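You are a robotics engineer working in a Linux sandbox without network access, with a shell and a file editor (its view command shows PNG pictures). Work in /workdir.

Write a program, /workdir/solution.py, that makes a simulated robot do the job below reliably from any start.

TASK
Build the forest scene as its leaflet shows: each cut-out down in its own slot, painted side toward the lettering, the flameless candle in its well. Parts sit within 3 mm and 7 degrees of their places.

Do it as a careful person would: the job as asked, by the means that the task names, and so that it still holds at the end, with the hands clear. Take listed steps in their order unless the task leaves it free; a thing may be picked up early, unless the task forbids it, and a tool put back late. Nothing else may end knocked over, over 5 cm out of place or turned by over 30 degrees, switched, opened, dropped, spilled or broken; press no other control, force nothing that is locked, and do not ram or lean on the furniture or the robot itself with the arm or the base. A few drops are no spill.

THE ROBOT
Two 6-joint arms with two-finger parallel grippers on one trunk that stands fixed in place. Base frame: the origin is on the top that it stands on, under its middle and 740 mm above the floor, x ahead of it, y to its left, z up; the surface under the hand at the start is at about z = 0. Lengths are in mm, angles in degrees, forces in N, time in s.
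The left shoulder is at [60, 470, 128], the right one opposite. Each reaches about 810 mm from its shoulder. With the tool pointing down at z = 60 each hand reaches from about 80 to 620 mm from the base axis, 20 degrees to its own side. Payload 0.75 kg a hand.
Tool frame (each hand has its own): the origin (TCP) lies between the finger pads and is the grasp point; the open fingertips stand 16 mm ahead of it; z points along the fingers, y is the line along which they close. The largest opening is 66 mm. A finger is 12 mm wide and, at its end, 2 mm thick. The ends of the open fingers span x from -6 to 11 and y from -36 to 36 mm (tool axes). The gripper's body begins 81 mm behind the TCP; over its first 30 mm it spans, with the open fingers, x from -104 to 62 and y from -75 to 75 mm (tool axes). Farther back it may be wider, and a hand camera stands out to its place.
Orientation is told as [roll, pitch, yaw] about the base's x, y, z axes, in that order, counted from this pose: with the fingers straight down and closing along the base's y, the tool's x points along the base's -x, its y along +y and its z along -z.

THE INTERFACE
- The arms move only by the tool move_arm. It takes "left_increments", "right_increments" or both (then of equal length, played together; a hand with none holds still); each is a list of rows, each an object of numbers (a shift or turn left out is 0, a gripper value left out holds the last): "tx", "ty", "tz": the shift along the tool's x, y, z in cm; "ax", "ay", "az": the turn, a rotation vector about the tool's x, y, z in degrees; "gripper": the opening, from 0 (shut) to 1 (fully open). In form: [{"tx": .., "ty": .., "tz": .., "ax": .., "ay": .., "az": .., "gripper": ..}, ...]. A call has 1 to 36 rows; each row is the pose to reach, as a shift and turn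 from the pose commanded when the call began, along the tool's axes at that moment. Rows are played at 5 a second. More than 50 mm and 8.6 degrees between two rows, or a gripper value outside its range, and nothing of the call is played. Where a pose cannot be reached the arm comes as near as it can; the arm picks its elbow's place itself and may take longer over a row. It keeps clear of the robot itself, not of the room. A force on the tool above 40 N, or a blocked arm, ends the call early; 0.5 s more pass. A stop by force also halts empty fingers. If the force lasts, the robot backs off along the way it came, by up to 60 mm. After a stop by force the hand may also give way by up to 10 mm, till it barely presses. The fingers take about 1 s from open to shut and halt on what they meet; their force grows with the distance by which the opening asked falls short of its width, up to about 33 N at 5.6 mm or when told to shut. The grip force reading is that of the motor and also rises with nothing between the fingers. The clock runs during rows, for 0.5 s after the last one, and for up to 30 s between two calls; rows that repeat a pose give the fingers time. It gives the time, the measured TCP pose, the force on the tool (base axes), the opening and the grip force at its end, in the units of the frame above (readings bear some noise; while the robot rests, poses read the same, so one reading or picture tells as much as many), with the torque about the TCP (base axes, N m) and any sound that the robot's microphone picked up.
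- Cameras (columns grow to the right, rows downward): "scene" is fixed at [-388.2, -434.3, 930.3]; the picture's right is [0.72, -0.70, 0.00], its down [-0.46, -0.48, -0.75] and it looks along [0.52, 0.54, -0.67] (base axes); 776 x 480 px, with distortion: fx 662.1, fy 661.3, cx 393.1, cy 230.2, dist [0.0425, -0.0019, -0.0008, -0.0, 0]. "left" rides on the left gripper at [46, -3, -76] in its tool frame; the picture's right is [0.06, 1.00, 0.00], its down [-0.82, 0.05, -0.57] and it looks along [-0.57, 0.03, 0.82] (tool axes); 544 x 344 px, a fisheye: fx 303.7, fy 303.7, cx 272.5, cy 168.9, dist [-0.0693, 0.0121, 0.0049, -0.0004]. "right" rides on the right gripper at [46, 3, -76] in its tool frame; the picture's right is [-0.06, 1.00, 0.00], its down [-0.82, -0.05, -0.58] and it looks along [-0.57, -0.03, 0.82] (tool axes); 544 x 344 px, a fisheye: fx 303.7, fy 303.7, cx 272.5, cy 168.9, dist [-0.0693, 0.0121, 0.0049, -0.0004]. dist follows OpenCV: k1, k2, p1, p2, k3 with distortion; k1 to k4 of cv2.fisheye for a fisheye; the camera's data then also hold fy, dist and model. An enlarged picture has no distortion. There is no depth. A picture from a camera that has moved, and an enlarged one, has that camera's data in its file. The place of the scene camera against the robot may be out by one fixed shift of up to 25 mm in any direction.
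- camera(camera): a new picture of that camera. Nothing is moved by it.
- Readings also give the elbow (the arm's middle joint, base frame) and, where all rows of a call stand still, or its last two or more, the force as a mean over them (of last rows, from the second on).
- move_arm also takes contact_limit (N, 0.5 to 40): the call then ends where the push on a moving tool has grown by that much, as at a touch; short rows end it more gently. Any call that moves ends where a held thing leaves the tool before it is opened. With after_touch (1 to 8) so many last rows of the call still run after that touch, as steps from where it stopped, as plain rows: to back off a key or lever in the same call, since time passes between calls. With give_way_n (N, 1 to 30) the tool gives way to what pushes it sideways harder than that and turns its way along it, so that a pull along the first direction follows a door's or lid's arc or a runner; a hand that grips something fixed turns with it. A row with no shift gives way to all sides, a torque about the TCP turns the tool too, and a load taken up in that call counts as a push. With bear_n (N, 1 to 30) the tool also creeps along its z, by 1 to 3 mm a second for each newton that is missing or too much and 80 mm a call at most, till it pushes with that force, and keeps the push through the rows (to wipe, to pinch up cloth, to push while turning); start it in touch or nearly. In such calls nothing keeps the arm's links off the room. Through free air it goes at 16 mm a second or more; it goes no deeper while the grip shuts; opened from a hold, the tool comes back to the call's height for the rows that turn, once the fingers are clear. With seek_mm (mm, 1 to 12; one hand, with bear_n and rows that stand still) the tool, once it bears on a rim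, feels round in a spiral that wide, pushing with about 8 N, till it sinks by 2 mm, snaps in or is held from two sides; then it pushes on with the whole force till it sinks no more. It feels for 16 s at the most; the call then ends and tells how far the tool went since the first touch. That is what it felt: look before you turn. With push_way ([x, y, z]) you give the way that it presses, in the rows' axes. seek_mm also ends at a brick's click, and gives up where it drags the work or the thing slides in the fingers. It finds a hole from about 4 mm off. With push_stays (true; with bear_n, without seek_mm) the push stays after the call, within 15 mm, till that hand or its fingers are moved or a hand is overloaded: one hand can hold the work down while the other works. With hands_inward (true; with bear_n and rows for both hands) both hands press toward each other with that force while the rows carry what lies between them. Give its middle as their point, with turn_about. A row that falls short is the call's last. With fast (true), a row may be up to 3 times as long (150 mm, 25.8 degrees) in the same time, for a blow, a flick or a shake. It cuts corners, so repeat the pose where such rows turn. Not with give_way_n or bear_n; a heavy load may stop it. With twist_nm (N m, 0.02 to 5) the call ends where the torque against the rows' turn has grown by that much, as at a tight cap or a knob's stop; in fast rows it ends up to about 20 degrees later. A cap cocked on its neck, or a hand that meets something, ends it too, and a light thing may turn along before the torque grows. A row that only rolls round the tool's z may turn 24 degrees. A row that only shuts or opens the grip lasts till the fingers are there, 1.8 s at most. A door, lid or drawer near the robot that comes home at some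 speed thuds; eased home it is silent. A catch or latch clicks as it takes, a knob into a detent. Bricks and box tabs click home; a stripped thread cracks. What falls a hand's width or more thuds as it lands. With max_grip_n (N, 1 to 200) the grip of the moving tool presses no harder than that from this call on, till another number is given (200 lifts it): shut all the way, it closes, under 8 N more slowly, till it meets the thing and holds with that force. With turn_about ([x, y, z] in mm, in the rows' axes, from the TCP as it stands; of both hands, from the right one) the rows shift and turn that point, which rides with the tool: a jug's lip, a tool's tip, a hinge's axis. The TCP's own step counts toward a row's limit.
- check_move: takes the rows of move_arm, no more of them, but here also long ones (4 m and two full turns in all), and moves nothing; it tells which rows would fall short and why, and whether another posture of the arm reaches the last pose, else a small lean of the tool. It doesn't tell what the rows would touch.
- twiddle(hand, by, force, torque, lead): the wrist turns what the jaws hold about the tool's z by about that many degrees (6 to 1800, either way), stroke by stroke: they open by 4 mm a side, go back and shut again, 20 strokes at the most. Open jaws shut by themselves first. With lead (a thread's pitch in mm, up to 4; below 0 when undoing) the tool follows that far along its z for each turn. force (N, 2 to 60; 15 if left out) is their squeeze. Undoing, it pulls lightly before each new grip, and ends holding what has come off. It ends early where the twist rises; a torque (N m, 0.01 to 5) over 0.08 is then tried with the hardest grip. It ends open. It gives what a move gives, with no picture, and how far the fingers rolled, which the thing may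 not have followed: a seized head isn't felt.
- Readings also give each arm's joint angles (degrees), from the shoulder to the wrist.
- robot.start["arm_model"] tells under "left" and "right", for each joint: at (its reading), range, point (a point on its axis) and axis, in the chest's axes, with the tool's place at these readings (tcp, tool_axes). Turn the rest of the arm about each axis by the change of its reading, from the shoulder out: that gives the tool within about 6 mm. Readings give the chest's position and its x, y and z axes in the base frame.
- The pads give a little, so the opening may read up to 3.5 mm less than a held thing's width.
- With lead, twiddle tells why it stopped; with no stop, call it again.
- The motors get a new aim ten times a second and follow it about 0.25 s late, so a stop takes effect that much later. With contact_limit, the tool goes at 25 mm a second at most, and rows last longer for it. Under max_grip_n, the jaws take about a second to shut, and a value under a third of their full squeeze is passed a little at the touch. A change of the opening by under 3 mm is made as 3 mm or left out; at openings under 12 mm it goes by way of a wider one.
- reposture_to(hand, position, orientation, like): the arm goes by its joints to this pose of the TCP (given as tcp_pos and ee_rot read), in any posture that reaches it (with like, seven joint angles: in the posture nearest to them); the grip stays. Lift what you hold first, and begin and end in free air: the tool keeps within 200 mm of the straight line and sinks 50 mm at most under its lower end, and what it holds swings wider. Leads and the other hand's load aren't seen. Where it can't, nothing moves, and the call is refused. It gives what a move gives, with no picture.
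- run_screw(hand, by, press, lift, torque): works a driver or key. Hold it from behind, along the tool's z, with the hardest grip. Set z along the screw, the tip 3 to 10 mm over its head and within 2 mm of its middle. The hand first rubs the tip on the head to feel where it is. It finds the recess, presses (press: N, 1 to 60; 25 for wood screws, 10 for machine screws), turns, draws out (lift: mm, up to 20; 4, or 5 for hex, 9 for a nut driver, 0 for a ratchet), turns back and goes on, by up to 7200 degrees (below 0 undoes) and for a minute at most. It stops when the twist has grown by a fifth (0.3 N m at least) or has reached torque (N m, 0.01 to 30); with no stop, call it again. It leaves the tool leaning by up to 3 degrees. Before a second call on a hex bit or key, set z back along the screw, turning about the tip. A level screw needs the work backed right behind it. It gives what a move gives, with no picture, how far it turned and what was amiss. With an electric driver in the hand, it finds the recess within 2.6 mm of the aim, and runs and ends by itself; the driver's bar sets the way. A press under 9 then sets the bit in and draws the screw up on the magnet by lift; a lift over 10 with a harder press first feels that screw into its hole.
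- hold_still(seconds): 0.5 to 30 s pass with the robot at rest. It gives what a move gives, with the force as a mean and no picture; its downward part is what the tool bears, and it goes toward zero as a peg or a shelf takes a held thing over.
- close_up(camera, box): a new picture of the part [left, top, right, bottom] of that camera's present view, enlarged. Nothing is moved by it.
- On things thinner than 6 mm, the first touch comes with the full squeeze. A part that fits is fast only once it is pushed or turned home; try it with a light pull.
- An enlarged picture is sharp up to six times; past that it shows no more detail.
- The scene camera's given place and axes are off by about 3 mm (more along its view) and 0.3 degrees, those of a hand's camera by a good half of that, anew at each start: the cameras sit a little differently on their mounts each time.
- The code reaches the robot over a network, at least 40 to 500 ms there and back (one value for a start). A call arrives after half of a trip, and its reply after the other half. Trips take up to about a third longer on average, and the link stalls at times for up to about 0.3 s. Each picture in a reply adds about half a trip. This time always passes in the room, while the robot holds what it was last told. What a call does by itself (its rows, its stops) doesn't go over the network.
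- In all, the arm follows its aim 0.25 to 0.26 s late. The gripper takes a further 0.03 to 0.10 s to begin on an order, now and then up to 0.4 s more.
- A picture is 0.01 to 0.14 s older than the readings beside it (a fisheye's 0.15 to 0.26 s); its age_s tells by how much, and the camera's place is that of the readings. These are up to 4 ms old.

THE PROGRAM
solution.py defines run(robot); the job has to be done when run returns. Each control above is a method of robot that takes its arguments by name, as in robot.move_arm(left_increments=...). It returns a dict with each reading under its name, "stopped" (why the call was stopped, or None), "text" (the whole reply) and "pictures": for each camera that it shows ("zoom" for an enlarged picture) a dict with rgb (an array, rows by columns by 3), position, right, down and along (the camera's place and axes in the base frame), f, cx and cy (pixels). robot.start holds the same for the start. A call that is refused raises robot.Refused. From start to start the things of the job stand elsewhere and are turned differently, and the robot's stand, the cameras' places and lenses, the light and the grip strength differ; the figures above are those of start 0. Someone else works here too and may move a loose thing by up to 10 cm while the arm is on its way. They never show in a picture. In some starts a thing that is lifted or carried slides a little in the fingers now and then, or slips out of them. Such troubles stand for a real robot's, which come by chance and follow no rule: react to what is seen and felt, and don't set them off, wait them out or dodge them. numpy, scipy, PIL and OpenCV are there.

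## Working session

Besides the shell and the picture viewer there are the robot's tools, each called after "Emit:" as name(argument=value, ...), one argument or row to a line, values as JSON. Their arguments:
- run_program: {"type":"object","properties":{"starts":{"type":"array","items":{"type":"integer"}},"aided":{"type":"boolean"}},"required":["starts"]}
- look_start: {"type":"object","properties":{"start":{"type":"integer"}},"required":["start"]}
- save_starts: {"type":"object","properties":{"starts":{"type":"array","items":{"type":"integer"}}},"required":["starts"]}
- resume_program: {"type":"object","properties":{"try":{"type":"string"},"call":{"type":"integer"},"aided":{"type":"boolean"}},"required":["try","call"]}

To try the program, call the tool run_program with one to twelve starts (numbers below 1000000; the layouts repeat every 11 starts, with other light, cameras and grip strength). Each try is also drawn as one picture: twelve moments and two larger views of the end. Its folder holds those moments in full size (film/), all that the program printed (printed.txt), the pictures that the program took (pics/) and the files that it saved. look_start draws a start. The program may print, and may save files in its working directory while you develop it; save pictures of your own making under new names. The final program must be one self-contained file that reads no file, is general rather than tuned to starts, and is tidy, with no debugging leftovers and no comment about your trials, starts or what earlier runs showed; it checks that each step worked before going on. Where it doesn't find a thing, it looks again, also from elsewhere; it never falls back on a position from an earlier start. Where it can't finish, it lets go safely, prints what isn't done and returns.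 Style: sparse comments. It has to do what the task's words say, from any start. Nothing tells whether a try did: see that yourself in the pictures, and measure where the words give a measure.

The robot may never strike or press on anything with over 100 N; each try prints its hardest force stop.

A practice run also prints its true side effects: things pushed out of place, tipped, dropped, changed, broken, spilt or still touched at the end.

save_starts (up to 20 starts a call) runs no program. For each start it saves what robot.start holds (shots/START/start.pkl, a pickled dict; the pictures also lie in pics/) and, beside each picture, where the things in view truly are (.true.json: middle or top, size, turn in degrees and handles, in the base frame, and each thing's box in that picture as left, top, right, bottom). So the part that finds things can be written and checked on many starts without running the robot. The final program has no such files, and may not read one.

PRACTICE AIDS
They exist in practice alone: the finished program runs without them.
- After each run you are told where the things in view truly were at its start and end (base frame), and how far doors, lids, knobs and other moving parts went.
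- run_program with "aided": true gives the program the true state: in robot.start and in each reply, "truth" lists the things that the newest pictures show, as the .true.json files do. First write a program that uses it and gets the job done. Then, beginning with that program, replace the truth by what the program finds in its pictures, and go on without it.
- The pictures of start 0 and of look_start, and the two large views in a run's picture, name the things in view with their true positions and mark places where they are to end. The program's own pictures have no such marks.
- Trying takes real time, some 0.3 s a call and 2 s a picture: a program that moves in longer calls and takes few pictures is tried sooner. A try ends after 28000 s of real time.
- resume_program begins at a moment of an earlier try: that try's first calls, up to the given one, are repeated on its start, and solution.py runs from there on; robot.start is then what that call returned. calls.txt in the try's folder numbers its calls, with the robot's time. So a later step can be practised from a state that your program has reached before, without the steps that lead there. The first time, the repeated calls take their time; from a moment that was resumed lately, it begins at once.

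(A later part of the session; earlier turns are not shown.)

```bash
cd /workdir && cat src/e_job.py
```

```text
# ---------------------------------------------------------------- grasps and ways in

# where the finger pads may go on each cut-out (x, z), the best place first
PADS = {"mountain": [(0, 84), (0, 100)], "forest": [(-21, 68), (-21, 76), (-40, 62)], "fir": [(0, 62), (0, 70), (0, 80)],
        "cabin": [(0, 54), (2, 62)], "moose": [(-8, 43), (0, 46), (7, 47), (12, 48)], "bear": [(4, 37), (-6, 37)]}


def up(height, T):
    return shift(0, 0, height) @ T


def grasps(name):
    """Poses of the tool on a part, each with its demerit."""
    off = DOWN @ shift(*-PAD)
    if name == "candle":
        return [(shift(0, 0, CANDLE_TOP - 3.5 + 0.05 * abs(lean)) @ turn("y", lean) @ off, 0.08 * abs(lean))
                for lean in range(-48, 49, 8)]
    return [(shift(x, 0, z) @ turn("y", lean) @ turn("z", side) @ off, 0.1 * abs(lean) + k)
            for k, (x, z) in enumerate(PADS[name]) for lean in range(-36, 37, 9) for side in (0, 180)]


def thickness(name):
    return 2 * CANDLE_RADIUS if name == "candle" else THICK


def spins(name):
    """The turns that leave a part looking the same."""
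    return [turn("z", angle) for angle in range(0, 360 if name == "candle" else 1, 15)]


def overhead(name, grasp):
    """How far above a grasp the fingertips are clear of the part."""
    return PARTS[name].points(9)[:, 2].max() - apply(grasp, finger(20, 1))[:, 2].min() + 14


class Entry:
    """A way into a seat, as poses of the part in the seat's mouth.

    A cut-out dips one corner of its tab into the slot, slides up to that end and only then is set upright,
    so that it need not be placed exactly along the slot. The tip is the frame of that corner.
    """

    def __init__(self, name, side, spin, slack):
        half = side * HALF_TAB.get(name, 0)
        tilt = side * np.degrees(np.arcsin(min(0.23, 5 / max(abs(half), 1))))
        self.tip = inv(spin) @ shift(half, 0, 0) @ turn("y", -tilt)
        self.above = shift(half - side * (slack + 0.5), 0, 0) @ inv(self.tip)
        self.at_end = shift(half + side * slack, 0, -5) @ inv(self.tip)
        self.upright = shift(side * (slack - 0.5), 0, -6) @ spin
        self.poses = [up(h, self.above) for h in (100, 60, 30, 14, 3, -5)] + [self.at_end, self.upright, up(-14, spin)]


def entries(name, slack=3.0):
    if name == "candle":
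        return [Entry(name, 0, spin, 0) for spin in spins(name)]
    return [Entry(name, side, np.eye(4), slack) for side in (-1, 1)]


def about_pad(hold, loose):
    """A prior for a held part that may shift by so much at the pads and turn by so much about them."""
    A = np.eye(6)
    A[:3, 3:] = np.radians(np.cross(np.eye(3), apply(inv(hold), PAD))).T
    return A.T @ np.diag(np.array(loose, float) ** -2) @ A


# ---------------------------------------------------------------- the job

AREA, AREA_SIZE = shift(210, 150, 0), (250, 480)
SWEEP = [shift(x, y, 0) for x, y in ((200, 170), (290, -20), (290, 380), (340, 170), (130, 330), (150, -60), (250, -200))]
NEAR_BOX = [187, 0, 357, 170]
STATION = shift(280, 170, 290)
WATCH = shift(250, -400, 420) @ turn("z", 88) @ turn("y", -20) @ DOWN @ shift(-46, 0, 77)
TRIES = 6


class NoRoom(Trouble):
    """The part cannot be set in as it is held."""


class Job:
    def __init__(self, robot):
        self.robot, self.arm, self.watcher = robot, Arm(robot, "left"), Arm(robot, "right")
        self.base = Board("base", BASE, BASE_TOP, PLACES, TAB_DEPTH)
        self.racks = [Board("rack", model, RACK_TOP, rack, RACK_TOP - RACK_FLOOR, True)
                      for model, rack in zip(RACK_BOARDS, RACKS)]
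        self.loose, self.done = {}, set()
        self.held = self.hold = self.gauged = None
        self.scene_shift = np.eye(4)

    # ---- moving

    def boards(self):
        return [board for board in (self.base, *self.racks) if board.T is not None]

    def standing(self, without=None):
        return ([solid for board in self.boards() for solid in board.standing(board.T, without)]
                + [solid for part, T in self.loose.items() if part != without for solid in PARTS[part].at(T)])

    def slabs(self):
        return [solid for board in self.boards() for solid in board.model.at(board.T)]

    def carried(self, opening=0):
        points = gripper(max(self.arm.width, opening))
        return np.vstack([points, apply(self.hold, PARTS[self.held].points(5))]) if self.held else points

    def check(self, went):
        if self.held and self.arm.width < thickness(self.held) - 3.5:
            name, self.held = self.held, None
            self.dropped(name)
            raise Trouble("the %s has slipped out of the fingers" % name)
        if not went:
            raise Trouble("the arm was stopped on its way")

    def move(self, T, opening=None, step=12.0, free=True):
        self.check(self.arm.go(T, opening, step, free=free))

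    def travel(self, T, opening=None):
        arm = self.arm
        if not arm.bend(T):
            raise Trouble("a place is out of reach")
        path = route(arm, arm.goal, arm.joints(T), self.carried(opening or 0), FIXTURES + self.slabs() + self.standing())
        self.check(arm.follow(path, opening, rest=3))

    def view_from_above(self, place, distance=320, swing=0, slant=21):
        """A picture with that place at a slant to the fingers, in the part of the view that they leave free."""
        P, slant = place[:3, 3], np.radians(13 if self.held else slant)
        for lean in range(0, 50, 8):
            T = shift(*P) @ turn("z", self.arm.azimuth(P)) @ turn("y", -lean) @ turn("z", np.clip(swing, -150, 150))
            T = T @ DOWN @ shift(np.sin(slant) * distance - 46, 0, 77 - np.cos(slant) * distance)
            T = up(max(0, SAFE_HEIGHT - apply(T, self.carried())[:, 2].min()), T)
            if self.arm.bend(T) > 45:
                break
        self.travel(T, None if self.held else 66)
        return self.arm.look()

    def withdraw(self):
        """Straight up, out of whatever the hand is in."""
        arm = self.arm
        arm.goal = arm.q
        if not self.held:
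            arm.grip(min(66, arm.width + 6))
        height = arm.T[2, 3] + SAFE_HEIGHT - apply(arm.T, self.carried())[:, 2].min()
        self.check(arm.follow(climb(arm, arm.q, height)))
        arm.reposture(up(5, arm.T))

    # ---- finding

    def scene(self):
        return View(self.robot.camera(camera="scene")["pictures"]["scene"], self.scene_shift)

    def in_hand(self, view):
        return PARTS[self.held].at(view.tool @ self.hold) if self.held else []

    def in_front(self, board, view):
        return self.in_hand(view) + [solid for other in self.boards() if other is not board
                                     for solid in other.standing(other.T)]

    def is_other(self, board, fit, view):
        """Whether another board explains what was seen as well or better."""
        for other in (self.base, *self.racks):
            if other is not board and other.T is not None and norm((other.T - fit.T)[:2, 3]) < 90:
                return True
        return any(polish(rack.filled(), fit.T, [view], (), (20, 3), BOARD_JOLTS).merit() > fit.merit()
                   for rack in self.racks if board in self.racks and rack is not board)

    def find_board(self, board, guess, **how):
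        """Looks at the guess and then all over the table; gives an enlarged view and the board's pose in it."""
        for place in [guess] + SWEEP:
            for _ in range(2):
                view = self.view_from_above(place, **how)
                blockers = self.in_front(board, view)
                fit = spot_board(view, board, place, 160, blockers)
                if fit.merit() < 0.5:
                    break
                if norm((fit.T - place)[:2, 3]) < 70:
                    close = self.arm.look(view.box(fit.T[:3, 3], 125))
                    fit = polish(board.filled(), fit.T, [close], blockers, (20, 3), BOARD_JOLTS)
                    self.note("board", board.name, fit.merit())
                    if fit.merit() > 0.62 and not self.is_other(board, fit, close):
                        return close, fit.T
                    break
                place = fit.T
        raise Trouble("the %s is not found" % board.name)

    def survey(self):
        """Finds the boards, and from how they look from several places the joints' zero errors."""
        scene, sightings = self.scene(), []
        rough = {board: spot_board(scene, board, AREA, AREA_SIZE) for board in (self.base, *self.racks)}
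        for board, swing in ((self.racks[1], 0), (self.base, -35), (self.base, 35), (self.racks[0], 0)):
            guess = board.T if board.T is not None else rough[board].T if rough[board].merit() > 0.62 else SWEEP[0]
            view, T = self.find_board(board, guess, swing=swing)
            if board.T is not None and norm((T - board.T)[:2, 3]) > 15:
                sightings = [sighting for sighting in sightings if sighting[0] is not board]
            sightings.append((board, self.arm.read, inv(view.tool) @ T))
            board.T = level(T, board.top)
            self.calibrate(sightings)
        clearest = max(rough, key=lambda board: rough[board].merit())
        self.scene_shift = shift(*(clearest.T - rough[clearest].T)[:3, 3].clip(-40, 40))

    def calibrate(self, sightings):
        boards = self.boards()

        def places(x):
            return {b: b.T @ shift(*v[:2], 0) @ turn("z", v[2]) for b, v in zip(boards, x[6:].reshape(-1, 3))}

        def misfit(x):
            T = places(x)
            off = [untwist(inv(T[b]) @ self.arm.tool(read + x[:6]) @ seen) for b, read, seen in sightings]
            return np.r_[(np.array(off) / (2, 2, 2, 0.5, 0.5, 0.4)).ravel(), x[:6] / (0.1, 1, 1, 3, 3, 3)]

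        x = least_squares(misfit, np.r_[self.arm.offset, np.zeros(3 * len(boards))], loss="cauchy", f_scale=2).x
        for board, T in places(x).items():
            board.T = T
        self.arm.goal = self.arm.goal + x[:6] - self.arm.offset
        self.arm.offset = x[:6]

    def find_candle(self):
        guess = spot_candle(self.scene(), AREA, AREA_SIZE)
        for place in ([guess.T] if guess else []) + SWEEP:
            fit = spot_candle(self.view_from_above(place, 290), place, (160, 160))
            if fit:
                self.loose["candle"] = shift(*fit.T[:2, 3], 0)
                return
        raise Trouble("the candle is not found")

    def sight(self, board, views, T, loose):
        """A board's pose as it is seen from here."""
        blockers = self.in_front(board, views[0])
        if board is self.base:
            fit = Fit(BASE, T, views, blockers + board.standing(T), loose)
        else:
            fit = Fit(board.filled(), T, views, blockers, loose, (3, 1.5, 0.7, 0.4, 0.25))
        if fit.share < (0.62 if board is self.base else 0.5) and fit.length > 30:
            raise Trouble("the %s is not where it was" % board.name)
        return fit.T

    # ---- choosing a grasp

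    def room(self, name, poses, opening):
        """Merit of the tool's poses, from the room that they leave."""
        bend = min(self.arm.bend(T) for T in poses)
        if not bend:
            return -np.inf
        gap = clearances(poses, gripper(opening), FIXTURES + self.standing(name), 12).min()
        floor = clearances(poses, gripper(opening), self.slabs(), 3).min()
        return gap * 0.6 + 2 * min(gap - 3, 0) + 3 * min(floor - 1, 0) + 0.15 * min(bend - 50, 0)

    def best_entry(self, name, board, grasp):
        mouth = up(board.depth, board.T @ board.seats[name])
        rated = []
        for entry in entries(name):
            poses = [mouth @ T @ grasp for T in entry.poses]
            rated.append((self.room(name, poses, thickness(name) + 5) - 0.02 * tilt_of(poses[0] @ DOWN), entry))
        return max(rated, key=lambda option: option[0])

    def choose(self, name, source):
        """The grasp with the most room, both where the part is and where it goes."""
        options = []
        for grasp, demerit in grasps(name):
            steps = (-4, 20, overhead(name, grasp) + 10)
            here, spin = max(((self.room(name, [up(h, source @ S @ grasp) for h in steps], thickness(name) + 18), S)
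                              for S in spins(name)), key=lambda option: option[0])
            if here > -np.inf:
                outlook = -np.sign(grasp[0, 0] * PLACES[name][0]) * (name != "candle")
                options.append((here + self.best_entry(name, self.base, grasp)[0] - demerit - outlook, grasp, spin))
        merit, *choice = max(options, key=lambda option: option[0], default=(-np.inf,))
        if merit < -15:
            raise Trouble("there is no room to grasp the " + name)
        return choice

    # ---- picking

    def holder(self, name):
        return next((board for board in self.boards() if name in board.holds), None)

    def pinch(self, name):
        """Closes the fingers on a part."""
        arm, board = self.arm, self.holder(name)
        source = board.T @ board.holds[name] if board else self.loose[name]
        grasp, spin = self.choose(name, source)
        source = source @ spin

        def measure(loose):
            view = arm.look()
            if board:
                place = board.holds[name] @ spin
                return self.sight(board, [view], source @ inv(place), loose) @ place
            fit = Fit(PARTS[name], source, [view], (), (4, 4, 2, 0.5, 0.5, 0.1))
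            if fit.share < 0.6:
                del self.loose[name]
                raise Trouble("the %s is not where it was" % name)
            return fit.T

        self.travel(up(overhead(name, grasp), source @ grasp), thickness(name) + 26)
        source = measure((4, 0.6))
        self.move(up(8, source @ grasp), thickness(name) + 18)
        source = measure((1.2, 0.2))
        self.move(source @ grasp)
        arm.settle(source @ grasp, within=(1.2, 0.9, 2, 0.6, 1, 0.6))
        arm.grip(0)
        del (board.holds if board else self.loose)[name]
        if abs(arm.width - thickness(name) + 1) > 2.5:
            raise Trouble("the grip on the %s failed" % name)
        self.held, self.hold, self.gauged = name, inv(grasp), inv(grasp)
        arm.goal = arm.q

    def take(self, name):
        self.pinch(name)
        self.move(up(32, self.arm.T), step=6)

    def release(self, board):
        arm, name = self.arm, self.held
        arm.grip(thickness(name) + 6)
        self.held, board.holds[name] = None, board.seats[name]
        arm.goal = arm.q
        self.move(up(overhead(name, inv(self.hold)) + 10, arm.T), step=8)

    def gauge(self):
        """Shows a cut-out's bare side to the other hand's camera, which sees how it sits in the fingers."""
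        name, side = self.held, 1 if self.hold[1, 1] > 0 else -1
        self.travel(STATION @ turn("z", 90 + 90 * side) @ DOWN)
        whole, T = self.watcher.look(), self.arm.T @ self.hold
        for reach in (70, 10):
            view = self.watcher.look(whole.box(apply(T, (0, 0, MIDDLE[name] + 15)), MIDDLE[name] + 30 + reach))
            part = spot_plate(view, name, T, reach, range(-18, 19, 3))
            T = part.T
        tool = spot_finger(view, side, T @ inv(self.hold))
        self.note("gauge seen", part.share, tool.share, untwist(inv(self.hold) @ inv(tool.T) @ T))
        if min(part.share, tool.share) < 0.6:
            raise Trouble("the %s is not seen in the fingers" % name)
        self.hold = self.gauged = inv(tool.T) @ T

    def check_hold(self, view):
        """The hand's own camera sees all of the candle's seat in the fingers, but a cut-out only edge-on."""
        candle = self.held == "candle"
        prior = about_pad(self.gauged, (3, 0.5, 4, 0.4, 3, 0.6) if candle else (0.02, 0.5, 0.02, 0.4, 0.02, 0.6))
        fit = Fit(PARTS[self.held], view.tool @ self.gauged, [view], (), prior, (3,) * candle + (1.5, 0.7, 0.4, 0.25))
        self.hold = inv(view.tool) @ fit.T
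        self.note("hold", fit.share, untwist(inv(self.gauged) @ self.hold))

    # ---- placing

    def approach(self, name, board):
        """Makes sure from above where the board is; gives its pose as seen, and the way in."""
        for _ in range(3):
            merit, entry = self.best_entry(name, board, inv(self.hold))
            if merit < -6:
                raise NoRoom("there is no room to set the %s in" % name)
            swing = self.arm.joints(board.T @ board.seats[name] @ entry.above @ inv(self.hold))[5]
            before, (_, seen) = board.T, self.find_board(board, board.T, swing=swing, distance=300)
            board.T = level(seen, board.top)
            if norm(untwist(inv(before) @ board.T)) < 10:
                return seen, entry
        raise Trouble("the %s does not stay in place" % board.name)

    def put(self, name, board):
        arm, cutout = self.arm, name != "candle"
        if cutout:
            self.gauge()
        seen, entry = self.approach(name, board)

        def mouth():
            return seen @ up(board.depth, board.seats[name])

        def tool(T):
            return mouth() @ T @ inv(self.hold)

        def off(T, frame=np.eye(4)):
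            return untwist(inv(mouth() @ T @ frame) @ arm.T @ self.hold @ frame)

        def look(loose=(1.5, 1.5, 1, 0.25, 0.25, 0.6)):
            views = [arm.look(), arm.look(NEAR_BOX)]
            self.check_hold(views[1])
            return self.sight(board, views, seen, loose)

        def push(T, step):
            """Moves in touch with the board; tells by how much the part falls short."""
            self.move(tool(T), step=step, free=False)
            self.note("push", off(T, entry.tip))
            return off(T, entry.tip)[:3]

        self.travel(tool(up(22, entry.above)))
        seen = look((3, 0.5))
        self.note("at 18", off(entry.above, entry.tip))
        self.move(tool(up(4, entry.above)), step=4)
        for _ in range(2):
            arm.settle(mouth() @ up(2.5, entry.above) @ entry.tip, self.hold @ entry.tip,
                       (1 if cutout else 0.5, 0.35, 1.2, 1, 1, 0.35 if cutout else 2), 5)
            seen = look()
            self.note("seen", off(entry.above, entry.tip))
            if (np.abs(off(entry.above, entry.tip)[[0, 1, 5]]) < ((1.5, 0.5, 0.5) if cutout else (0.7, 0.6, 9))).all():
                break
        asides = [(0, 0), (0, 2.5), (0, -2.5)] + [(2.5, 0), (-2.5, 0)] * (not cutout)
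        if not any(push(shift(x, y, -5) @ entry.above, 1.5)[2] < 2.5 for x, y in asides):
            raise Trouble("the %s does not find its seat" % name)
        if cutout:
            push(entry.at_end, 2)
            if push(entry.upright, 4)[2] > 4:
                raise Trouble("the %s does not go in" % name)
        seen = look()
        if push(up(0 if cutout else 1, entry.poses[-1]), 2)[2] > 6:
            raise Trouble("the %s does not go home" % name)
        self.note("home seen", off(entry.poses[-1]))
        self.release(board)

    def review(self, names):
        """Looks at the scene from the front, and notes which of these parts sit in their places."""
        base = self.base
        front = (yaw_of(base.T) + 90 - self.arm.azimuth(base.T[:3, 3]) + 180) % 360 - 180
        view, T = self.find_board(base, base.T, distance=280, swing=front, slant=30)
        base.T = level(T, BASE_TOP)
        for name in names:
            seat = T @ base.seats[name]
            close = self.arm.look(self.arm.whole.box(apply(seat, (0, 0, MIDDLE[name])), MIDDLE[name] + 40))
            fit = spot_seated(close, name, seat, BASE.at(T) + base.standing(T, name))
            off = untwist(inv(seat @ shift(0, 0, MIDDLE[name])) @ fit.T @ shift(0, 0, MIDDLE[name]))
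            self.note("review seen", name, fit.merit(), off)
            self.done.discard(name)
            if fit.merit() < 0.45:
                del base.holds[name]
            elif abs(off[2]) > 4 or abs(off[4]) > 3.5:
                base.holds[name] = inv(T) @ fit.T
            elif name == "candle" or abs(off[1]) < 2:
                self.done.add(name)

    # ---- the whole

    def build(self, name):
        """Takes the next step that this part needs, and looks at the result."""
        base = self.base
        if base.holds.get(name) is base.seats[name]:
            self.pinch(name)  # it leans in its slot: the fingers set it upright
            self.release(base)
        else:
            if not self.held:
                if not self.holder(name) and name not in self.loose:
                    self.find(name)
                self.take(name)
            try:
                self.put(name, base)
            except NoRoom:
                self.put_back()
                raise
        self.review([part for part in ORDER if part in base.holds])

    def find(self, name):
        if name != "candle":
            raise Trouble("the %s is lost" % name)
        self.find_candle()

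    def dropped(self, name):
        pass

    def put_back(self):
        self.put(self.held, next(rack for rack in self.racks if self.held in rack.seats))

    def attempt(self, step, *args):
        try:
            step(*args)
            return True
        except (Trouble, self.robot.Refused) as trouble:
            print("Trouble:", trouble)
            self.note("TROUBLE", trouble)
        return step != self.withdraw and self.attempt(self.withdraw) and False

    def prepare(self):
        self.watcher.reposture(WATCH)
        self.arm.reposture(up(20, self.arm.T))
        self.arm.align()
        self.survey()

    def work(self):
        tries = dict.fromkeys(ORDER, TRIES * (self.attempt(self.prepare) or self.attempt(self.prepare)))
        while any(tries[name] for name in ORDER if name not in self.done):
            name = self.held or next(name for name in ORDER if tries[name] and name not in self.done)
            tries[name] -= 1
            self.attempt(self.build, name)
            if self.held and not tries[name] and not self.attempt(self.put_back):
                break
        missing = [name for name in ORDER if name not in self.done]
        print("Not done: " + ", ".join(missing) if missing else "The forest scene is built.")


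def run(robot):
    Job(robot).work()
```

```bash
cd /workdir && cat src/a_geometry.py src/b_vision.py
```

```text
"""Builds the forest scene: six cut-outs into their slots and the candle into its well.

Units are mm and degrees. Poses are 4x4 matrices in the robot's base frame.
"""
import cv2
import numpy as np
from scipy.optimize import least_squares
from scipy.spatial.transform import Rotation

inv, norm = np.linalg.inv, np.linalg.norm


class Trouble(Exception):
    """A step did not work."""


# ---------------------------------------------------------------- poses

def pose(R, p=(0, 0, 0)):
    T = np.eye(4)
    T[:3, :3], T[:3, 3] = R, p
    return T


def shift(x, y, z):
    return pose(np.eye(3), (x, y, z))


def turn(axis, degrees):
    c, s = np.cos(np.radians(degrees)), np.sin(np.radians(degrees))
    i, j = {"x": (1, 2), "y": (2, 0), "z": (0, 1)}[axis]
    T = np.eye(4)
    T[i, i], T[i, j], T[j, i], T[j, j] = c, -s, s, c
    return T


def twist(v):
    return pose(Rotation.from_rotvec(v[3:], degrees=True).as_matrix(), v[:3])


def untwist(T):
    return np.r_[T[:3, 3], Rotation.from_matrix(T[:3, :3]).as_rotvec(degrees=True)]


def apply(T, P):
    return np.asarray(P, float) @ T[:3, :3].T + T[:3, 3]


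def unit(v):
    return v / (norm(v, axis=-1, keepdims=True) + 1e-12)


def yaw_of(T):
    return np.degrees(np.arctan2(T[1, 0], T[0, 0]))


def tilt_of(T):
    return np.degrees(np.arccos(np.clip(T[2, 2], -1, 1)))


def level(T, z):
    return shift(T[0, 3], T[1, 3], z) @ turn("z", yaw_of(T))


def between(A, B, t):
    return A @ twist(untwist(inv(A) @ B) * t)


# ---------------------------------------------------------------- shapes

class Prism:
    """A polygon drawn out from low to high along one axis."""

    def __init__(self, outline, axis, low, high):
        self.outline = np.array(outline, float)
        self.axis, self.low, self.high = axis, low, high
        self.plane = [k for k in range(3) if k != axis]
        self.box = np.array([self.lift(self.outline.min(0), low), self.lift(self.outline.max(0), high)])
        self.origin = self.outline.min(0) - 20
        w, h = ((self.outline.max(0) + 20 - self.origin) * 4).astype(int)
        mask = np.zeros((h + 1, w + 1), np.uint8)
        cv2.fillPoly(mask, [np.round((self.outline - self.origin) * 4).astype(np.int32)], 1)
        self.field = (cv2.distanceTransform(1 - mask, cv2.DIST_L2, 5) - cv2.distanceTransform(mask, cv2.DIST_L2, 5)) / 4

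    def lift(self, flat, height):
        return np.insert(np.asarray(flat, float), self.axis, height, axis=-1)

    def flat_distance(self, flat):
        u = (flat - self.origin) * 4
        c = np.clip(u, 0, np.array(self.field.shape[::-1]) - 1)
        k = np.round(c).astype(int)
        return self.field[k[..., 1], k[..., 0]] + norm(u - c, axis=-1) / 4

    def distance(self, P):
        a = self.flat_distance(P[..., self.plane])
        b = np.maximum(self.low - P[..., self.axis], P[..., self.axis] - self.high)
        return np.hypot(np.maximum(a, 0), np.maximum(b, 0)) + np.minimum(np.maximum(a, b), 0)

    def hides(self, eye, P, margin):
        ray = eye - P + 1e-9
        a, b = (self.box[0] - margin - P) / ray, (self.box[1] + margin - P) / ray
        near, far = np.minimum(a, b).max(1).clip(0, 1), np.maximum(a, b).min(1).clip(0, 1)
        hit = far > near
        t = near[hit, None] + (far - near)[hit, None] * np.linspace(0.01, 0.99, 32)
        hit[hit] = (self.distance(P[hit, None] + ray[hit, None] * t[..., None]) < margin).any(1)
        return hit

    def points(self, step):
        """Points all over its surface."""
        rim = np.vstack([spaced(a, b, step) for a, b in sides(self.outline)] + [self.outline])
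        lo, hi = self.outline.min(0), self.outline.max(0)
        grid = np.mgrid[lo[0]:hi[0]:2 * step, lo[1]:hi[1]:2 * step].reshape(2, -1).T
        grid = grid[self.flat_distance(grid) < 0]
        heights = np.linspace(self.low, self.high, int((self.high - self.low) / (2 * step)) + 2)
        return np.vstack([self.lift(rim, h) for h in heights] + [self.lift(grid, h) for h in (self.low, self.high)])


def sides(outline):
    outline = np.asarray(outline, float)
    return list(zip(outline, np.roll(outline, -1, 0)))


def spaced(a, b, step):
    n = max(1, round(norm(b - a) / step))
    return a + (b - a) * ((np.arange(n) + 0.5) / n)[:, None]


def rectangle(x, y, half_x, half_y):
    return [(x - half_x, y - half_y), (x + half_x, y - half_y), (x + half_x, y + half_y), (x - half_x, y + half_y)]


def circle(x, y, radius, corners=24, phase=0.0):
    a = (np.arange(corners) + phase) * 2 * np.pi / corners
    return np.c_[x + radius * np.cos(a), y + radius * np.sin(a)]


class Edges:
    """Points on a thing's edges, with the normals of the faces that meet there and the side that is darker."""

    def __init__(self, rows=()):
        self.rows = list(rows)

    def add(self, a, b, faces, step=2.0, weight=1.0, dark=(0, 0, 0)):
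        a, b = np.asarray(a, float), np.asarray(b, float)
        points = spaced(a, b, step)
        for p in points:
            self.rows.append(np.r_[p, unit(b - a), faces[0], faces[1], dark, weight * norm(b - a) / len(points)])
        return self

    def table(self, T=np.eye(4)):
        table = np.array(self.rows)
        table[:, 3:15] = (table[:, 3:15].reshape(-1, 4, 3) @ T[:3, :3].T).reshape(-1, 12)
        table[:, :3] = apply(T, table[:, :3])
        return table


class Model:
    """A rigid thing: its edges, and the solids (prism, pose) that it is made of."""

    def __init__(self, edges, solids):
        self.edges, self.solids = edges, solids

    def points(self, step):
        return np.vstack([apply(T, prism.points(step)) for prism, T in self.solids])

    def at(self, T):
        return [(prism, T @ S) for prism, S in self.solids]

    def plus(self, other, T):
        return Model(np.vstack([self.edges, Edges(other.edges).table(T)]), self.solids + other.at(T))


def outward(a, b):
    return unit(np.array([b[1] - a[1], a[0] - b[0]]))


def plate(outline):
    """A cut-out: x to the right as seen from the painted side, y into it, z up from the foot of its tab."""
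    prism, edges = Prism(outline, 1, -THICK / 2, THICK / 2), Edges()
    rim = sides(outline)
    for (a, b), (_, c) in zip(rim, rim[1:] + rim[:1]):
        n, m = prism.lift(outward(a, b), 0), prism.lift(outward(b, c), 0)
        for y, weight in ((-THICK / 2 - 0.15, 0.4), (THICK / 2, 1)):  # the paint blurs the front edge
            edges.add(prism.lift(a, y), prism.lift(b, y), (n, (0, np.sign(y), 0)), weight=weight)
        if n @ m < 0.95:
            edges.add(prism.lift(b, -2.2), prism.lift(b, 2.2), (n, m), step=1.1, weight=2)
    return Model(edges.table(), [(prism, np.eye(4))])


def board(half_x, half_y, height, holes, hole_weight=1.0):
    """A block with chamfered holes; its frame lies in the middle of its top."""
    outline, up, edges = rectangle(0, 0, half_x, half_y), np.array([0, 0, 1.0]), Edges()
    for a, b in sides(outline):
        edges.add(np.r_[a, 0], np.r_[b, 0], (up, up), step=2.5)
    for hole in holes:
        for a, b in sides(hole):
            n = np.r_[outward(a, b), 0]
            slope = unit(up - n)
            edges.add(np.r_[a, -CHAMFER], np.r_[b, -CHAMFER], (slope, slope), weight=hole_weight, dark=-n)
            edges.add(np.r_[a, 0] + CHAMFER * n, np.r_[b, 0] + CHAMFER * n, (up, up), 4, 0.3 * hole_weight)
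    return Model(edges.table(), [(Prism(outline, 2, -height, -CHAMFER - 0.3), np.eye(4))])


# ---------------------------------------------------------------- the kit

THICK, TAB_DEPTH, CHAMFER = 6.0, 12.0, 1.0
BASE_TOP, RACK_TOP, RACK_FLOOR = 30.0, 16.0, 6.0
CANDLE_RADIUS, CANDLE_TOP = 19.0, 26.0
FIR_HALF = [(15, 0), (15, 18), (4, 18), (4, 24), (25, 22), (10, 41), (20, 39), (8, 57.5), (15, 56), (5.5, 74),
            (10.5, 73), (4, 91), (6, 89.5)]
OUTLINES = {
    "mountain": [(-60, 0), (60, 0), (60, 14), (72, 14), (72, 86), (58, 110), (48, 102), (26, 142), (6, 114), (-4, 120),
                 (-16, 108), (-38, 130), (-56, 102), (-72, 90), (-72, 14), (-60, 14)],
    "forest": [(-45, 0), (45, 0), (45, 14), (54, 14), (54, 44), (46.3, 44), (43.2, 50), (47, 48), (39, 74), (31, 48),
               (34.8, 50), (31.9, 44), (29.4, 44), (23.2, 60.9), (27, 59), (19, 96), (11, 59), (14.8, 60.9), (8.6, 44),
               (7.6, 44), (3.1, 53.9), (7, 51.9), (-1, 82), (-9, 51.9), (-5.1, 53.9), (-9.7, 44), (-16.7, 64.6),
               (-13, 62.7), (-21, 104), (-29, 62.7), (-25.2, 64.6), (-31.6, 46), (-35.7, 56.5), (-32, 54.6), (-40, 88),
               (-48, 54.6), (-44.3, 56.5), (-49.5, 44), (-54, 44), (-54, 14), (-45, 14)],
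    "fir": FIR_HALF + [(0, 106)] + [(-x, z) for x, z in FIR_HALF[::-1]],
    "cabin": [(-30, 0), (30, 0), (30, 18), (27, 18), (27, 44.3), (33, 44), (20, 58), (20, 71), (12, 71), (12, 66.5),
              (0, 78), (-33, 44), (-27, 44.3), (-27, 18), (-30, 18)],
    "moose": [(-27, 0), (27, 0), (27, 18), (10, 18), (11, 36), (16, 43), (19, 38), (21, 44), (29, 41), (32, 45),
              (24, 54), (28, 58), (31, 67), (26, 63), (24, 69), (20, 63), (16, 69), (14, 63), (9, 66), (11, 58),
              (14.5, 55), (4, 57), (-6, 53), (-21, 53), (-26, 47), (-24, 28), (-25, 18), (-27, 18)],
    "bear": [(-23, 0), (23, 0), (23, 14), (24, 14), (24, 26), (26, 35), (22, 44), (10, 48), (-3, 46), (-9, 48),
             (-16, 44), (-18, 47.5), (-21, 47.5), (-22, 42), (-30, 35), (-28, 31), (-17, 30), (-15, 24), (-16, 18),
             (-23, 18)],
}
ORDER = ["mountain", "candle", "forest", "fir", "cabin", "moose", "bear"]
PLACES = {"mountain": (0, 54), "candle": (58, 18), "forest": (-32, 18), "fir": (-62, -18), "cabin": (52, -18),
          "moose": (-35, -54), "bear": (45, -54)}
RACKS = [{"mountain": (0, 85), "cabin": (-15, 0), "bear": (30, -85)},
         {"forest": (0, 85), "fir": (-30, 0), "moose": (20, -85)}]
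HALF_TAB = {name: max(x for x, z in outline if z == 0) for name, outline in OUTLINES.items()}
MIDDLE = {"candle": 23, **{name: max(z for x, z in outline) / 2 for name, outline in OUTLINES.items()}}


def slot(name, x, y, play=0.6):
    return rectangle(x, y, HALF_TAB[name] + play, THICK / 2 + 0.35)


def candle():
    """Its frame lies in the middle of its foot."""
    outline, edges = circle(0, 0, CANDLE_RADIUS - 0.1), Edges()
    for a, b in sides(outline):
        n = np.r_[outward(a, b), 0]
        edges.add(np.r_[a, CANDLE_TOP - 0.4], np.r_[b, CANDLE_TOP - 0.4], ((0, 0, 1), n), dark=n)
        edges.add(np.r_[a, 0], np.r_[b, 0], ((0, 0, -1), n), weight=0.4)
    flame = Prism(circle(0, 0, 4.5, 8), 2, CANDLE_TOP, CANDLE_TOP + 20)
    return Model(edges.table(), [(Prism(outline, 2, 0, CANDLE_TOP), np.eye(4)), (flame, np.eye(4))])


PARTS = {"candle": candle(), **{name: plate(outline) for name, outline in OUTLINES.items()}}
BASE = board(95, 70, BASE_TOP, [slot(name, *PLACES[name]) for name in OUTLINES]
             + [circle(*PLACES["candle"], 20.1, 16, 0.5)])
RACK_BOARDS = [board(72, 105, RACK_TOP, [slot(name, *xy, 2) for name, xy in rack.items()], 0.5) for rack in RACKS]


class Board:
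    """The base or a rack: where it stands, its seats, and the parts on it with their poses."""

    def __init__(self, name, model, top, places, depth, full=False):
        self.name, self.model, self.top, self.depth, self.T = name, model, top, depth, None
        self.seats = {part: shift(*xy, -depth) for part, xy in places.items()}
        self.holds = dict(self.seats) if full else {}

    def filled(self):
        model = self.model
        for part, T in self.holds.items():
            model = model.plus(PARTS[part], T)
        return model

    def standing(self, T, without=None):
        return [solid for part, S in self.holds.items() if part != without for solid in PARTS[part].at(T @ S)]


# ---------------------------------------------------------------- pictures

class View:
    """A picture and its camera. Pixels in the mask show the robot's own fingers."""

    def __init__(self, picture, correction=np.eye(4)):
        self.data, self.rgb = picture, np.asarray(picture["rgb"])
        axes = Rotation.from_matrix(np.c_[picture["right"], picture["down"], picture["along"]]).as_matrix()
        self.T = correction @ pose(axes, picture["position"])
        self.size = np.array(self.rgb.shape[1::-1])
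        self.mask = np.zeros(self.rgb.shape[:2], np.uint8)
        self.blurs = {}

    @property
    def eye(self):
        return self.T[:3, 3]

    def project(self, P):
        c = self.data
        x, y, z = np.moveaxis((np.asarray(P, float) - self.eye) @ self.T[:3, :3], -1, 0)
        if c.get("model") == "fisheye":
            r = np.hypot(x, y) + 1e-9
            t, k = np.arctan2(r, z), c["dist"]
            s = t * (1 + k[0] * t ** 2 + k[1] * t ** 4 + k[2] * t ** 6 + k[3] * t ** 8) / r
            u, v = x * s, y * s
        else:
            z = np.maximum(z, 1.0)
            u, v = x / z, y / z
            if "dist" in c:
                k, r2 = c["dist"], np.minimum(u * u + v * v, 1.5)
                s = 1 + k[0] * r2 + k[1] * r2 ** 2 + k[4] * r2 ** 3
                u, v = (u * s + 2 * k[2] * u * v + k[3] * (r2 + 2 * u * u),
                        v * s + 2 * k[3] * u * v + k[2] * (r2 + 2 * v * v))
        return np.stack([c["cx"] - 0.5 + c["f"] * u, c["cy"] - 0.5 + c.get("fy", c["f"]) * v], -1)

    def shows(self, u, border=3):
        k = np.clip(np.round(u), 0, self.size - 1).astype(int)
        return ((u >= border) & (u < self.size - border)).all(-1) & (self.mask[k[..., 1], k[..., 0]] == 0)

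    def sample(self, u, blur=0.7):
        if blur not in self.blurs:
            self.blurs[blur] = cv2.GaussianBlur(self.rgb.astype(np.float32), (0, 0), blur)
        return cv2.remap(self.blurs[blur], np.ascontiguousarray(u, np.float32), None, cv2.INTER_LINEAR,
                         borderMode=cv2.BORDER_REPLICATE)

    def box(self, P, radius):
        """The square of the picture that holds a ball around a point."""
        half = min(radius * self.data["f"] / norm(P - self.eye), self.size[1] / 2 - 1)
        u = self.project(P).clip(half, self.size - half)
        return [*(u - half), *(u + half)]

    def cover(self, P):
        cv2.fillConvexPoly(self.mask, cv2.convexHull(self.project(P).clip(-4000, 4000).astype(np.int32)), 1)

    def flatten(self, T, half_x, half_y, step):
        """The plane z = 0 of T as seen from above, and where it is in view."""
        x, y = np.meshgrid(np.arange(-half_x, half_x + step / 2, step), np.arange(-half_y, half_y + step / 2, step))
        u = self.project(apply(T, np.stack([x, y, 0 * x], -1)))
        pixels = step * self.data["f"] / norm(T[:3, 3] - self.eye)
        return self.sample(u, 0.7 if pixels < 3 else 1.5), self.shows(u)


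def hidden(solids, eye, P, margin):
    out = np.zeros(len(P), bool)
    for prism, T in solids:
        back = inv(T)
        out |= prism.hides(apply(back, eye), apply(back, P), margin)
    return out


def seen_edges(view, model, T, blockers, margin=0.8):
    """The model's edge points in view: their rows, pixels, normals in the picture, and pixels per mm."""
    e = model.edges
    P = apply(T, e[:, :3])
    u = view.project(P)
    ray = unit(apply(inv(T), view.eye) - e[:, :3])
    ok = view.shows(u) & (np.maximum((ray * e[:, 6:9]).sum(1), (ray * e[:, 9:12]).sum(1)) > 0.02)
    ok &= np.abs((ray * e[:, 3:6]).sum(1)) < 0.97
    ok[ok] = ~hidden(model.at(T), view.eye, P[ok], -0.35)
    ok[ok] = ~hidden(blockers, view.eye, P[ok], margin)
    e, P, u = e[ok], P[ok], u[ok]
    slope = np.stack([view.project(P + 0.1 * T[:3, k]) - u for k in range(3)], -1) * 10
    along = unit(np.einsum("nij,nj->ni", slope, e[:, 3:6]))
    normal = np.c_[-along[:, 1], along[:, 0]]
    return e, u, normal, np.einsum("ni,nij->nj", normal, slope)


def find_edges(view, model, T, blockers, spread):
    """Looks across each edge point for the nearest steps in colour: how far off they are and how clear."""
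    e, u, normal, push = seen_edges(view, model, T, blockers)
    if not len(e):
        return None
    scale = norm(push, axis=1)
    sigma = np.hypot(spread, 0.45 / scale)
    step = np.maximum(0.5, sigma * scale / 5)
    offsets = np.arange(-17, 18) * step[:, None]
    line = u[:, None] + normal[:, None] * offsets[..., None]
    blur = 0.7 if np.median(step) < 1.2 else 1.5 if np.median(step) < 2.5 else 3.0
    aside = (np.c_[normal[:, 1], -normal[:, 0]] * np.clip(0.4 * scale, 1, 3)[:, None])[:, None]
    colour = sum(view.sample(line + k * aside, blur) for k in (-1, 0, 1)) / 3
    change = (colour[:, 2:] - colour[:, :-2]) * (max(blur, 1.1) / step)[:, None, None]
    size = norm(change, axis=2)
    a, b, c = size[:, :-2], size[:, 1:-1], size[:, 2:]
    place = offsets[:, 2:-2] + step[:, None] * np.clip(0.5 * (a - c) / (a - 2 * b + c - 1e-6), -1, 1)
    contrast = b / (5 + 0.075 * colour[:, 2:-2].mean(2))
    clear = contrast ** 3 / (1 + contrast ** 3) * (1 + 0.25 * np.log1p(contrast)) * ((b >= a) & (b > c))
    clear *= view.shows(line[:, 2:-2], 2)
    darker = np.sign((push * e[:, 12:15]).sum(1))
    clear[darker[:, None] * change[:, 1:-1].sum(2) > 0] = 0
    best = np.argsort(-clear * np.exp(-0.2 * (place / (sigma * scale)[:, None]) ** 2), 1)[:, :4]
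    place, clear = np.take_along_axis(place, best, 1) / scale[:, None], np.take_along_axis(clear, best, 1)
    push = push / scale[:, None]
    return np.c_[push, np.radians(np.cross(e[:, :3], push))], place, clear, sigma, e[:, 15]


class Fit:
    """A model's pose from its edges. share is the part of the visible edges that was found, length is theirs."""

    def __init__(self, model, T, views, blockers=(), loose=(5, 3), spreads=(3, 1.5, 0.7, 0.3, 0.15), start=None):
        loose = np.asarray(loose, float)
        prior = loose if loose.ndim == 2 else np.diag(np.repeat(loose, 6 // len(loose)) ** -2.0)
        self.T, self.info, self.share, self.length = T if start is None else start, prior, 0.0, 0.0
        for spread in spreads:
            found = [f for f in (find_edges(view, model, self.T, blockers, spread) for view in views) if f]
            if not found:
                return
            J, place, clear, sigma, length = (np.concatenate(part) for part in zip(*found))
            off, v = untwist(inv(T) @ self.T), np.zeros(6)
            for _ in range(8):
                like = clear * np.exp(-0.5 * ((place - (J @ v)[:, None]) / sigma[:, None]) ** 2)
                total = like.sum(1)
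                w = total / (total + 0.2) * length / 8 / sigma ** 2
                self.info = J.T @ (J * w[:, None]) + prior
                v = np.linalg.solve(self.info, J.T @ (w * (like * place).sum(1) / (total + 1e-9)) - prior @ off)
            self.T = self.T @ twist(v)
        near = np.abs(place - (J @ v)[:, None]) < 1.5 * sigma[:, None] + 0.15
        self.length = length.sum()
        self.share = (np.minimum((clear * near).max(1) / 0.6, 1) * length).sum() / self.length
        self.cov = inv(self.info)

    def merit(self):
        """The share, marked down where little is in view."""
        return self.share * self.length / (self.length + 60)


def search(view, edges, around, reach, yaws, step=2.0, count=1):
    """The best matches of the edges at z = 0 in the plane of a pose, over shifts and turns."""
    e = edges[(np.abs(edges[:, 2]) <= CHAMFER + 0.1) & (np.abs(edges[:, 5]) < 0.1)]
    half = int(norm(e[:, :2], axis=1).max() / step) + 4
    span = [(int(r / step) + half) * step for r in np.broadcast_to(reach, 2)]
    image, ok = view.flatten(around, *span, step)
    image = np.log(image + 20)
    gx, gy = (cv2.Sobel(image, -1, *d, scale=1 / 8) for d in ((1, 0), (0, 1)))
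    ok = cv2.erode(ok.astype(np.uint8), np.ones((3, 3)))
    gain = ok / ((gx * gx + gy * gy).sum(2) + 0.06 ** 2)
    size = np.sqrt(3 * gain)
    field = np.dstack([(gx * gx - gy * gy).sum(2) * gain, 2 * (gx * gy).sum(2) * gain,
                       gx.mean(2) * size, gy.mean(2) * size]).astype(np.float32)
    field = cv2.GaussianBlur(field, (0, 0), 0.8) - cv2.GaussianBlur(field, (0, 0), 4)
    hits = []
    for yaw in yaws:
        t = Edges(e).table(turn("z", yaw))
        k = np.round(t[:, :2] / step).astype(int) + half
        pattern = np.zeros((2 * half + 1, 2 * half + 1, 4), np.float32)
        np.add.at(pattern, (k[:, 1], k[:, 0]),
                  np.c_[t[:, 4] ** 2 - t[:, 3] ** 2, -2 * t[:, 3] * t[:, 4], -t[:, 12:14]] * t[:, 15:])
        score = cv2.matchTemplate(field, pattern, cv2.TM_CCORR) / e[:, 15].sum()
        for _ in range(count):
            _, value, _, (i, j) = cv2.minMaxLoc(score)
            hits.append((value, (i + half) * step - span[0], (j + half) * step - span[1], yaw))
            cv2.circle(score, (i, j), int(20 / step), -1, -1)
    best = []
    for hit in sorted(hits, reverse=True):
        if len(best) < count and all(np.hypot(hit[1] - b[1], hit[2] - b[2]) > 15
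                                     or abs((hit[3] - b[3] + 180) % 360 - 180) > 12 for b in best):
            best.append(hit)
    return [around @ shift(x, y, 0) @ turn("z", yaw) for _, x, y, yaw in best]


BOARD_JOLTS = [(0, 0, 0, 3, 0, 0), (0, 3.5, 0, 0, 0, 0), (0, 2, 0, -3, 0, 0)]


def polish(model, T, views, blockers, loose, jolts, spreads=(1.5, 1, 0.7, 0.4)):
    """The best fit from several starts, since one edge of a thin plate is easily taken for the other."""
    starts = [T] + [T @ twist(np.multiply(sign, jolt)) for jolt in jolts for sign in (-1, 1)]
    return max((Fit(model, T, views, blockers, loose, spreads, start) for start in starts), key=Fit.merit)


def spot_board(view, board, around, reach, blockers=()):
    model = board.filled()
    hits = search(view, board.model.edges, level(around, board.top), reach, range(0, 360, 4), 2.5, 6)
    fit = max((Fit(model, T, [view], blockers, (20, 3), (5, 3, 1.5, 0.8)) for T in hits), key=Fit.merit)
    return polish(model, fit.T, [view], blockers, (20, 3), BOARD_JOLTS)


def spot_plate(view, name, T, reach, turns, blockers=()):
    """A cut-out near a pose, shifted and turned in its own plane."""
    side = np.sign(apply(inv(T), view.eye)[1])
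    face = shift(0, side * THICK / 2, MIDDLE[name]) @ turn("x", -side * 90)
    hits = search(view, Edges(PARTS[name].edges).table(inv(face)), T @ face, reach, turns, 1.5, 4)
    fit = max((Fit(PARTS[name], hit @ inv(face), [view], blockers, (15, 3), (3, 1.5, 0.8)) for hit in hits), key=Fit.merit)
    return Fit(PARTS[name], fit.T, [view], blockers, (15, 3), (1.5, 0.7, 0.4))


def spot_finger(view, side, T):
    """The tool near a pose, shifted and turned in the plane of its pads."""
    flank, loose = shift(0, side * 5.5, 0) @ turn("x", -side * 90), (10, 0.02, 10, 0.02, 10, 0.02)
    edges = Edges(FLANKS[side].edges).table(inv(flank))
    edges[:, [2, 5]] = 0
    edges[:, 3:6] = unit(edges[:, 3:6])
    hits = [hit @ inv(flank) for hit in search(view, edges, T @ flank, 50, range(-30, 31, 3), 1.5, 6)]
    fit = max((Fit(FLANKS[side], hit, [view], (), loose, (3, 1.5, 0.7)) for hit in hits + [T]), key=Fit.merit)
    return polish(FLANKS[side], fit.T, [view], (), loose, [(0, 0, 4, 0, 0, 0), (0, 0, 9, 0, 0, 0)], (3, 1.5, 0.7, 0.4))


def spot_seated(view, name, seat, blockers):
    """A part in its seat, or caught on the rim of it."""
    half = HALF_TAB.get(name, CANDLE_RADIUS)
    starts = [seat, seat @ shift(0, 0, TAB_DEPTH)]
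    for side, rise in ((-1, 5), (1, 5), (-1, 12), (1, 12)):
        tilt = np.degrees(np.arctan(rise / 2 / half))
        starts.append(seat @ shift(side * (half + 1.5), 0, TAB_DEPTH) @ turn("y", -side * tilt) @ shift(-side * half, 0, 0))
    loose = (3, 3, 3, 4, 4, 0.1) if name == "candle" else (3, 0.4, 3, 1.5, 4, 0.4)
    fits = [Fit(PARTS[name], T, [view], blockers, loose, (2, 1, 0.6, 0.4)) for T in starts]
    return max(fits, key=lambda fit: fit.merit() + 0.05 * (fit is fits[0]))


def has_flame(view, T):
    top = view.sample(view.project(apply(T, np.c_[circle(0, 0, 14), np.full(24, CANDLE_TOP)]))[None])[0]
    flame = view.sample(view.project(apply(T, [(0, 0, CANDLE_TOP + z) for z in (6, 9, 12)]))[None])[0]
    top, flame = np.median(top, 0) + 1, np.median(flame, 0) + 1
    return top.min() > 0.65 * top.max() and flame[2] / flame[0] < 0.75 * top[2] / top[0]


def spot_candle(view, around, reach):
    """The white disc with a flame on it that best fits the candle, or None."""
    around = shift(*around[:2, 3], 0)
    image, ok = view.flatten(shift(0, 0, CANDLE_TOP) @ around, *reach, 2.0)
    white = cv2.GaussianBlur(np.log(image.min(2) + 15), (0, 0), 1.5)
    inner, outer = (np.sort([np.roll(white, np.round(p).astype(int), (0, 1)) for p in circle(0, 0, radius / 2, 12)], 0)
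                    for radius in (12, 27))
    score, fits = (inner[3] - outer[-4]) * ok, []
    for _ in range(30):
        i, j = cv2.minMaxLoc(score)[3]
        cv2.circle(score, (i, j), 12, -9, -1)
        fits.append(Fit(PARTS["candle"], around @ shift(2 * i - reach[0], 2 * j - reach[1], 0), [view], (),
                        (10, 10, 3, 0.5, 0.5, 0.1), (3, 1.5, 0.7)))
    return max((fit for fit in fits if fit.merit() > 0.45 and has_flame(view, fit.T)), key=Fit.merit, default=None)
```

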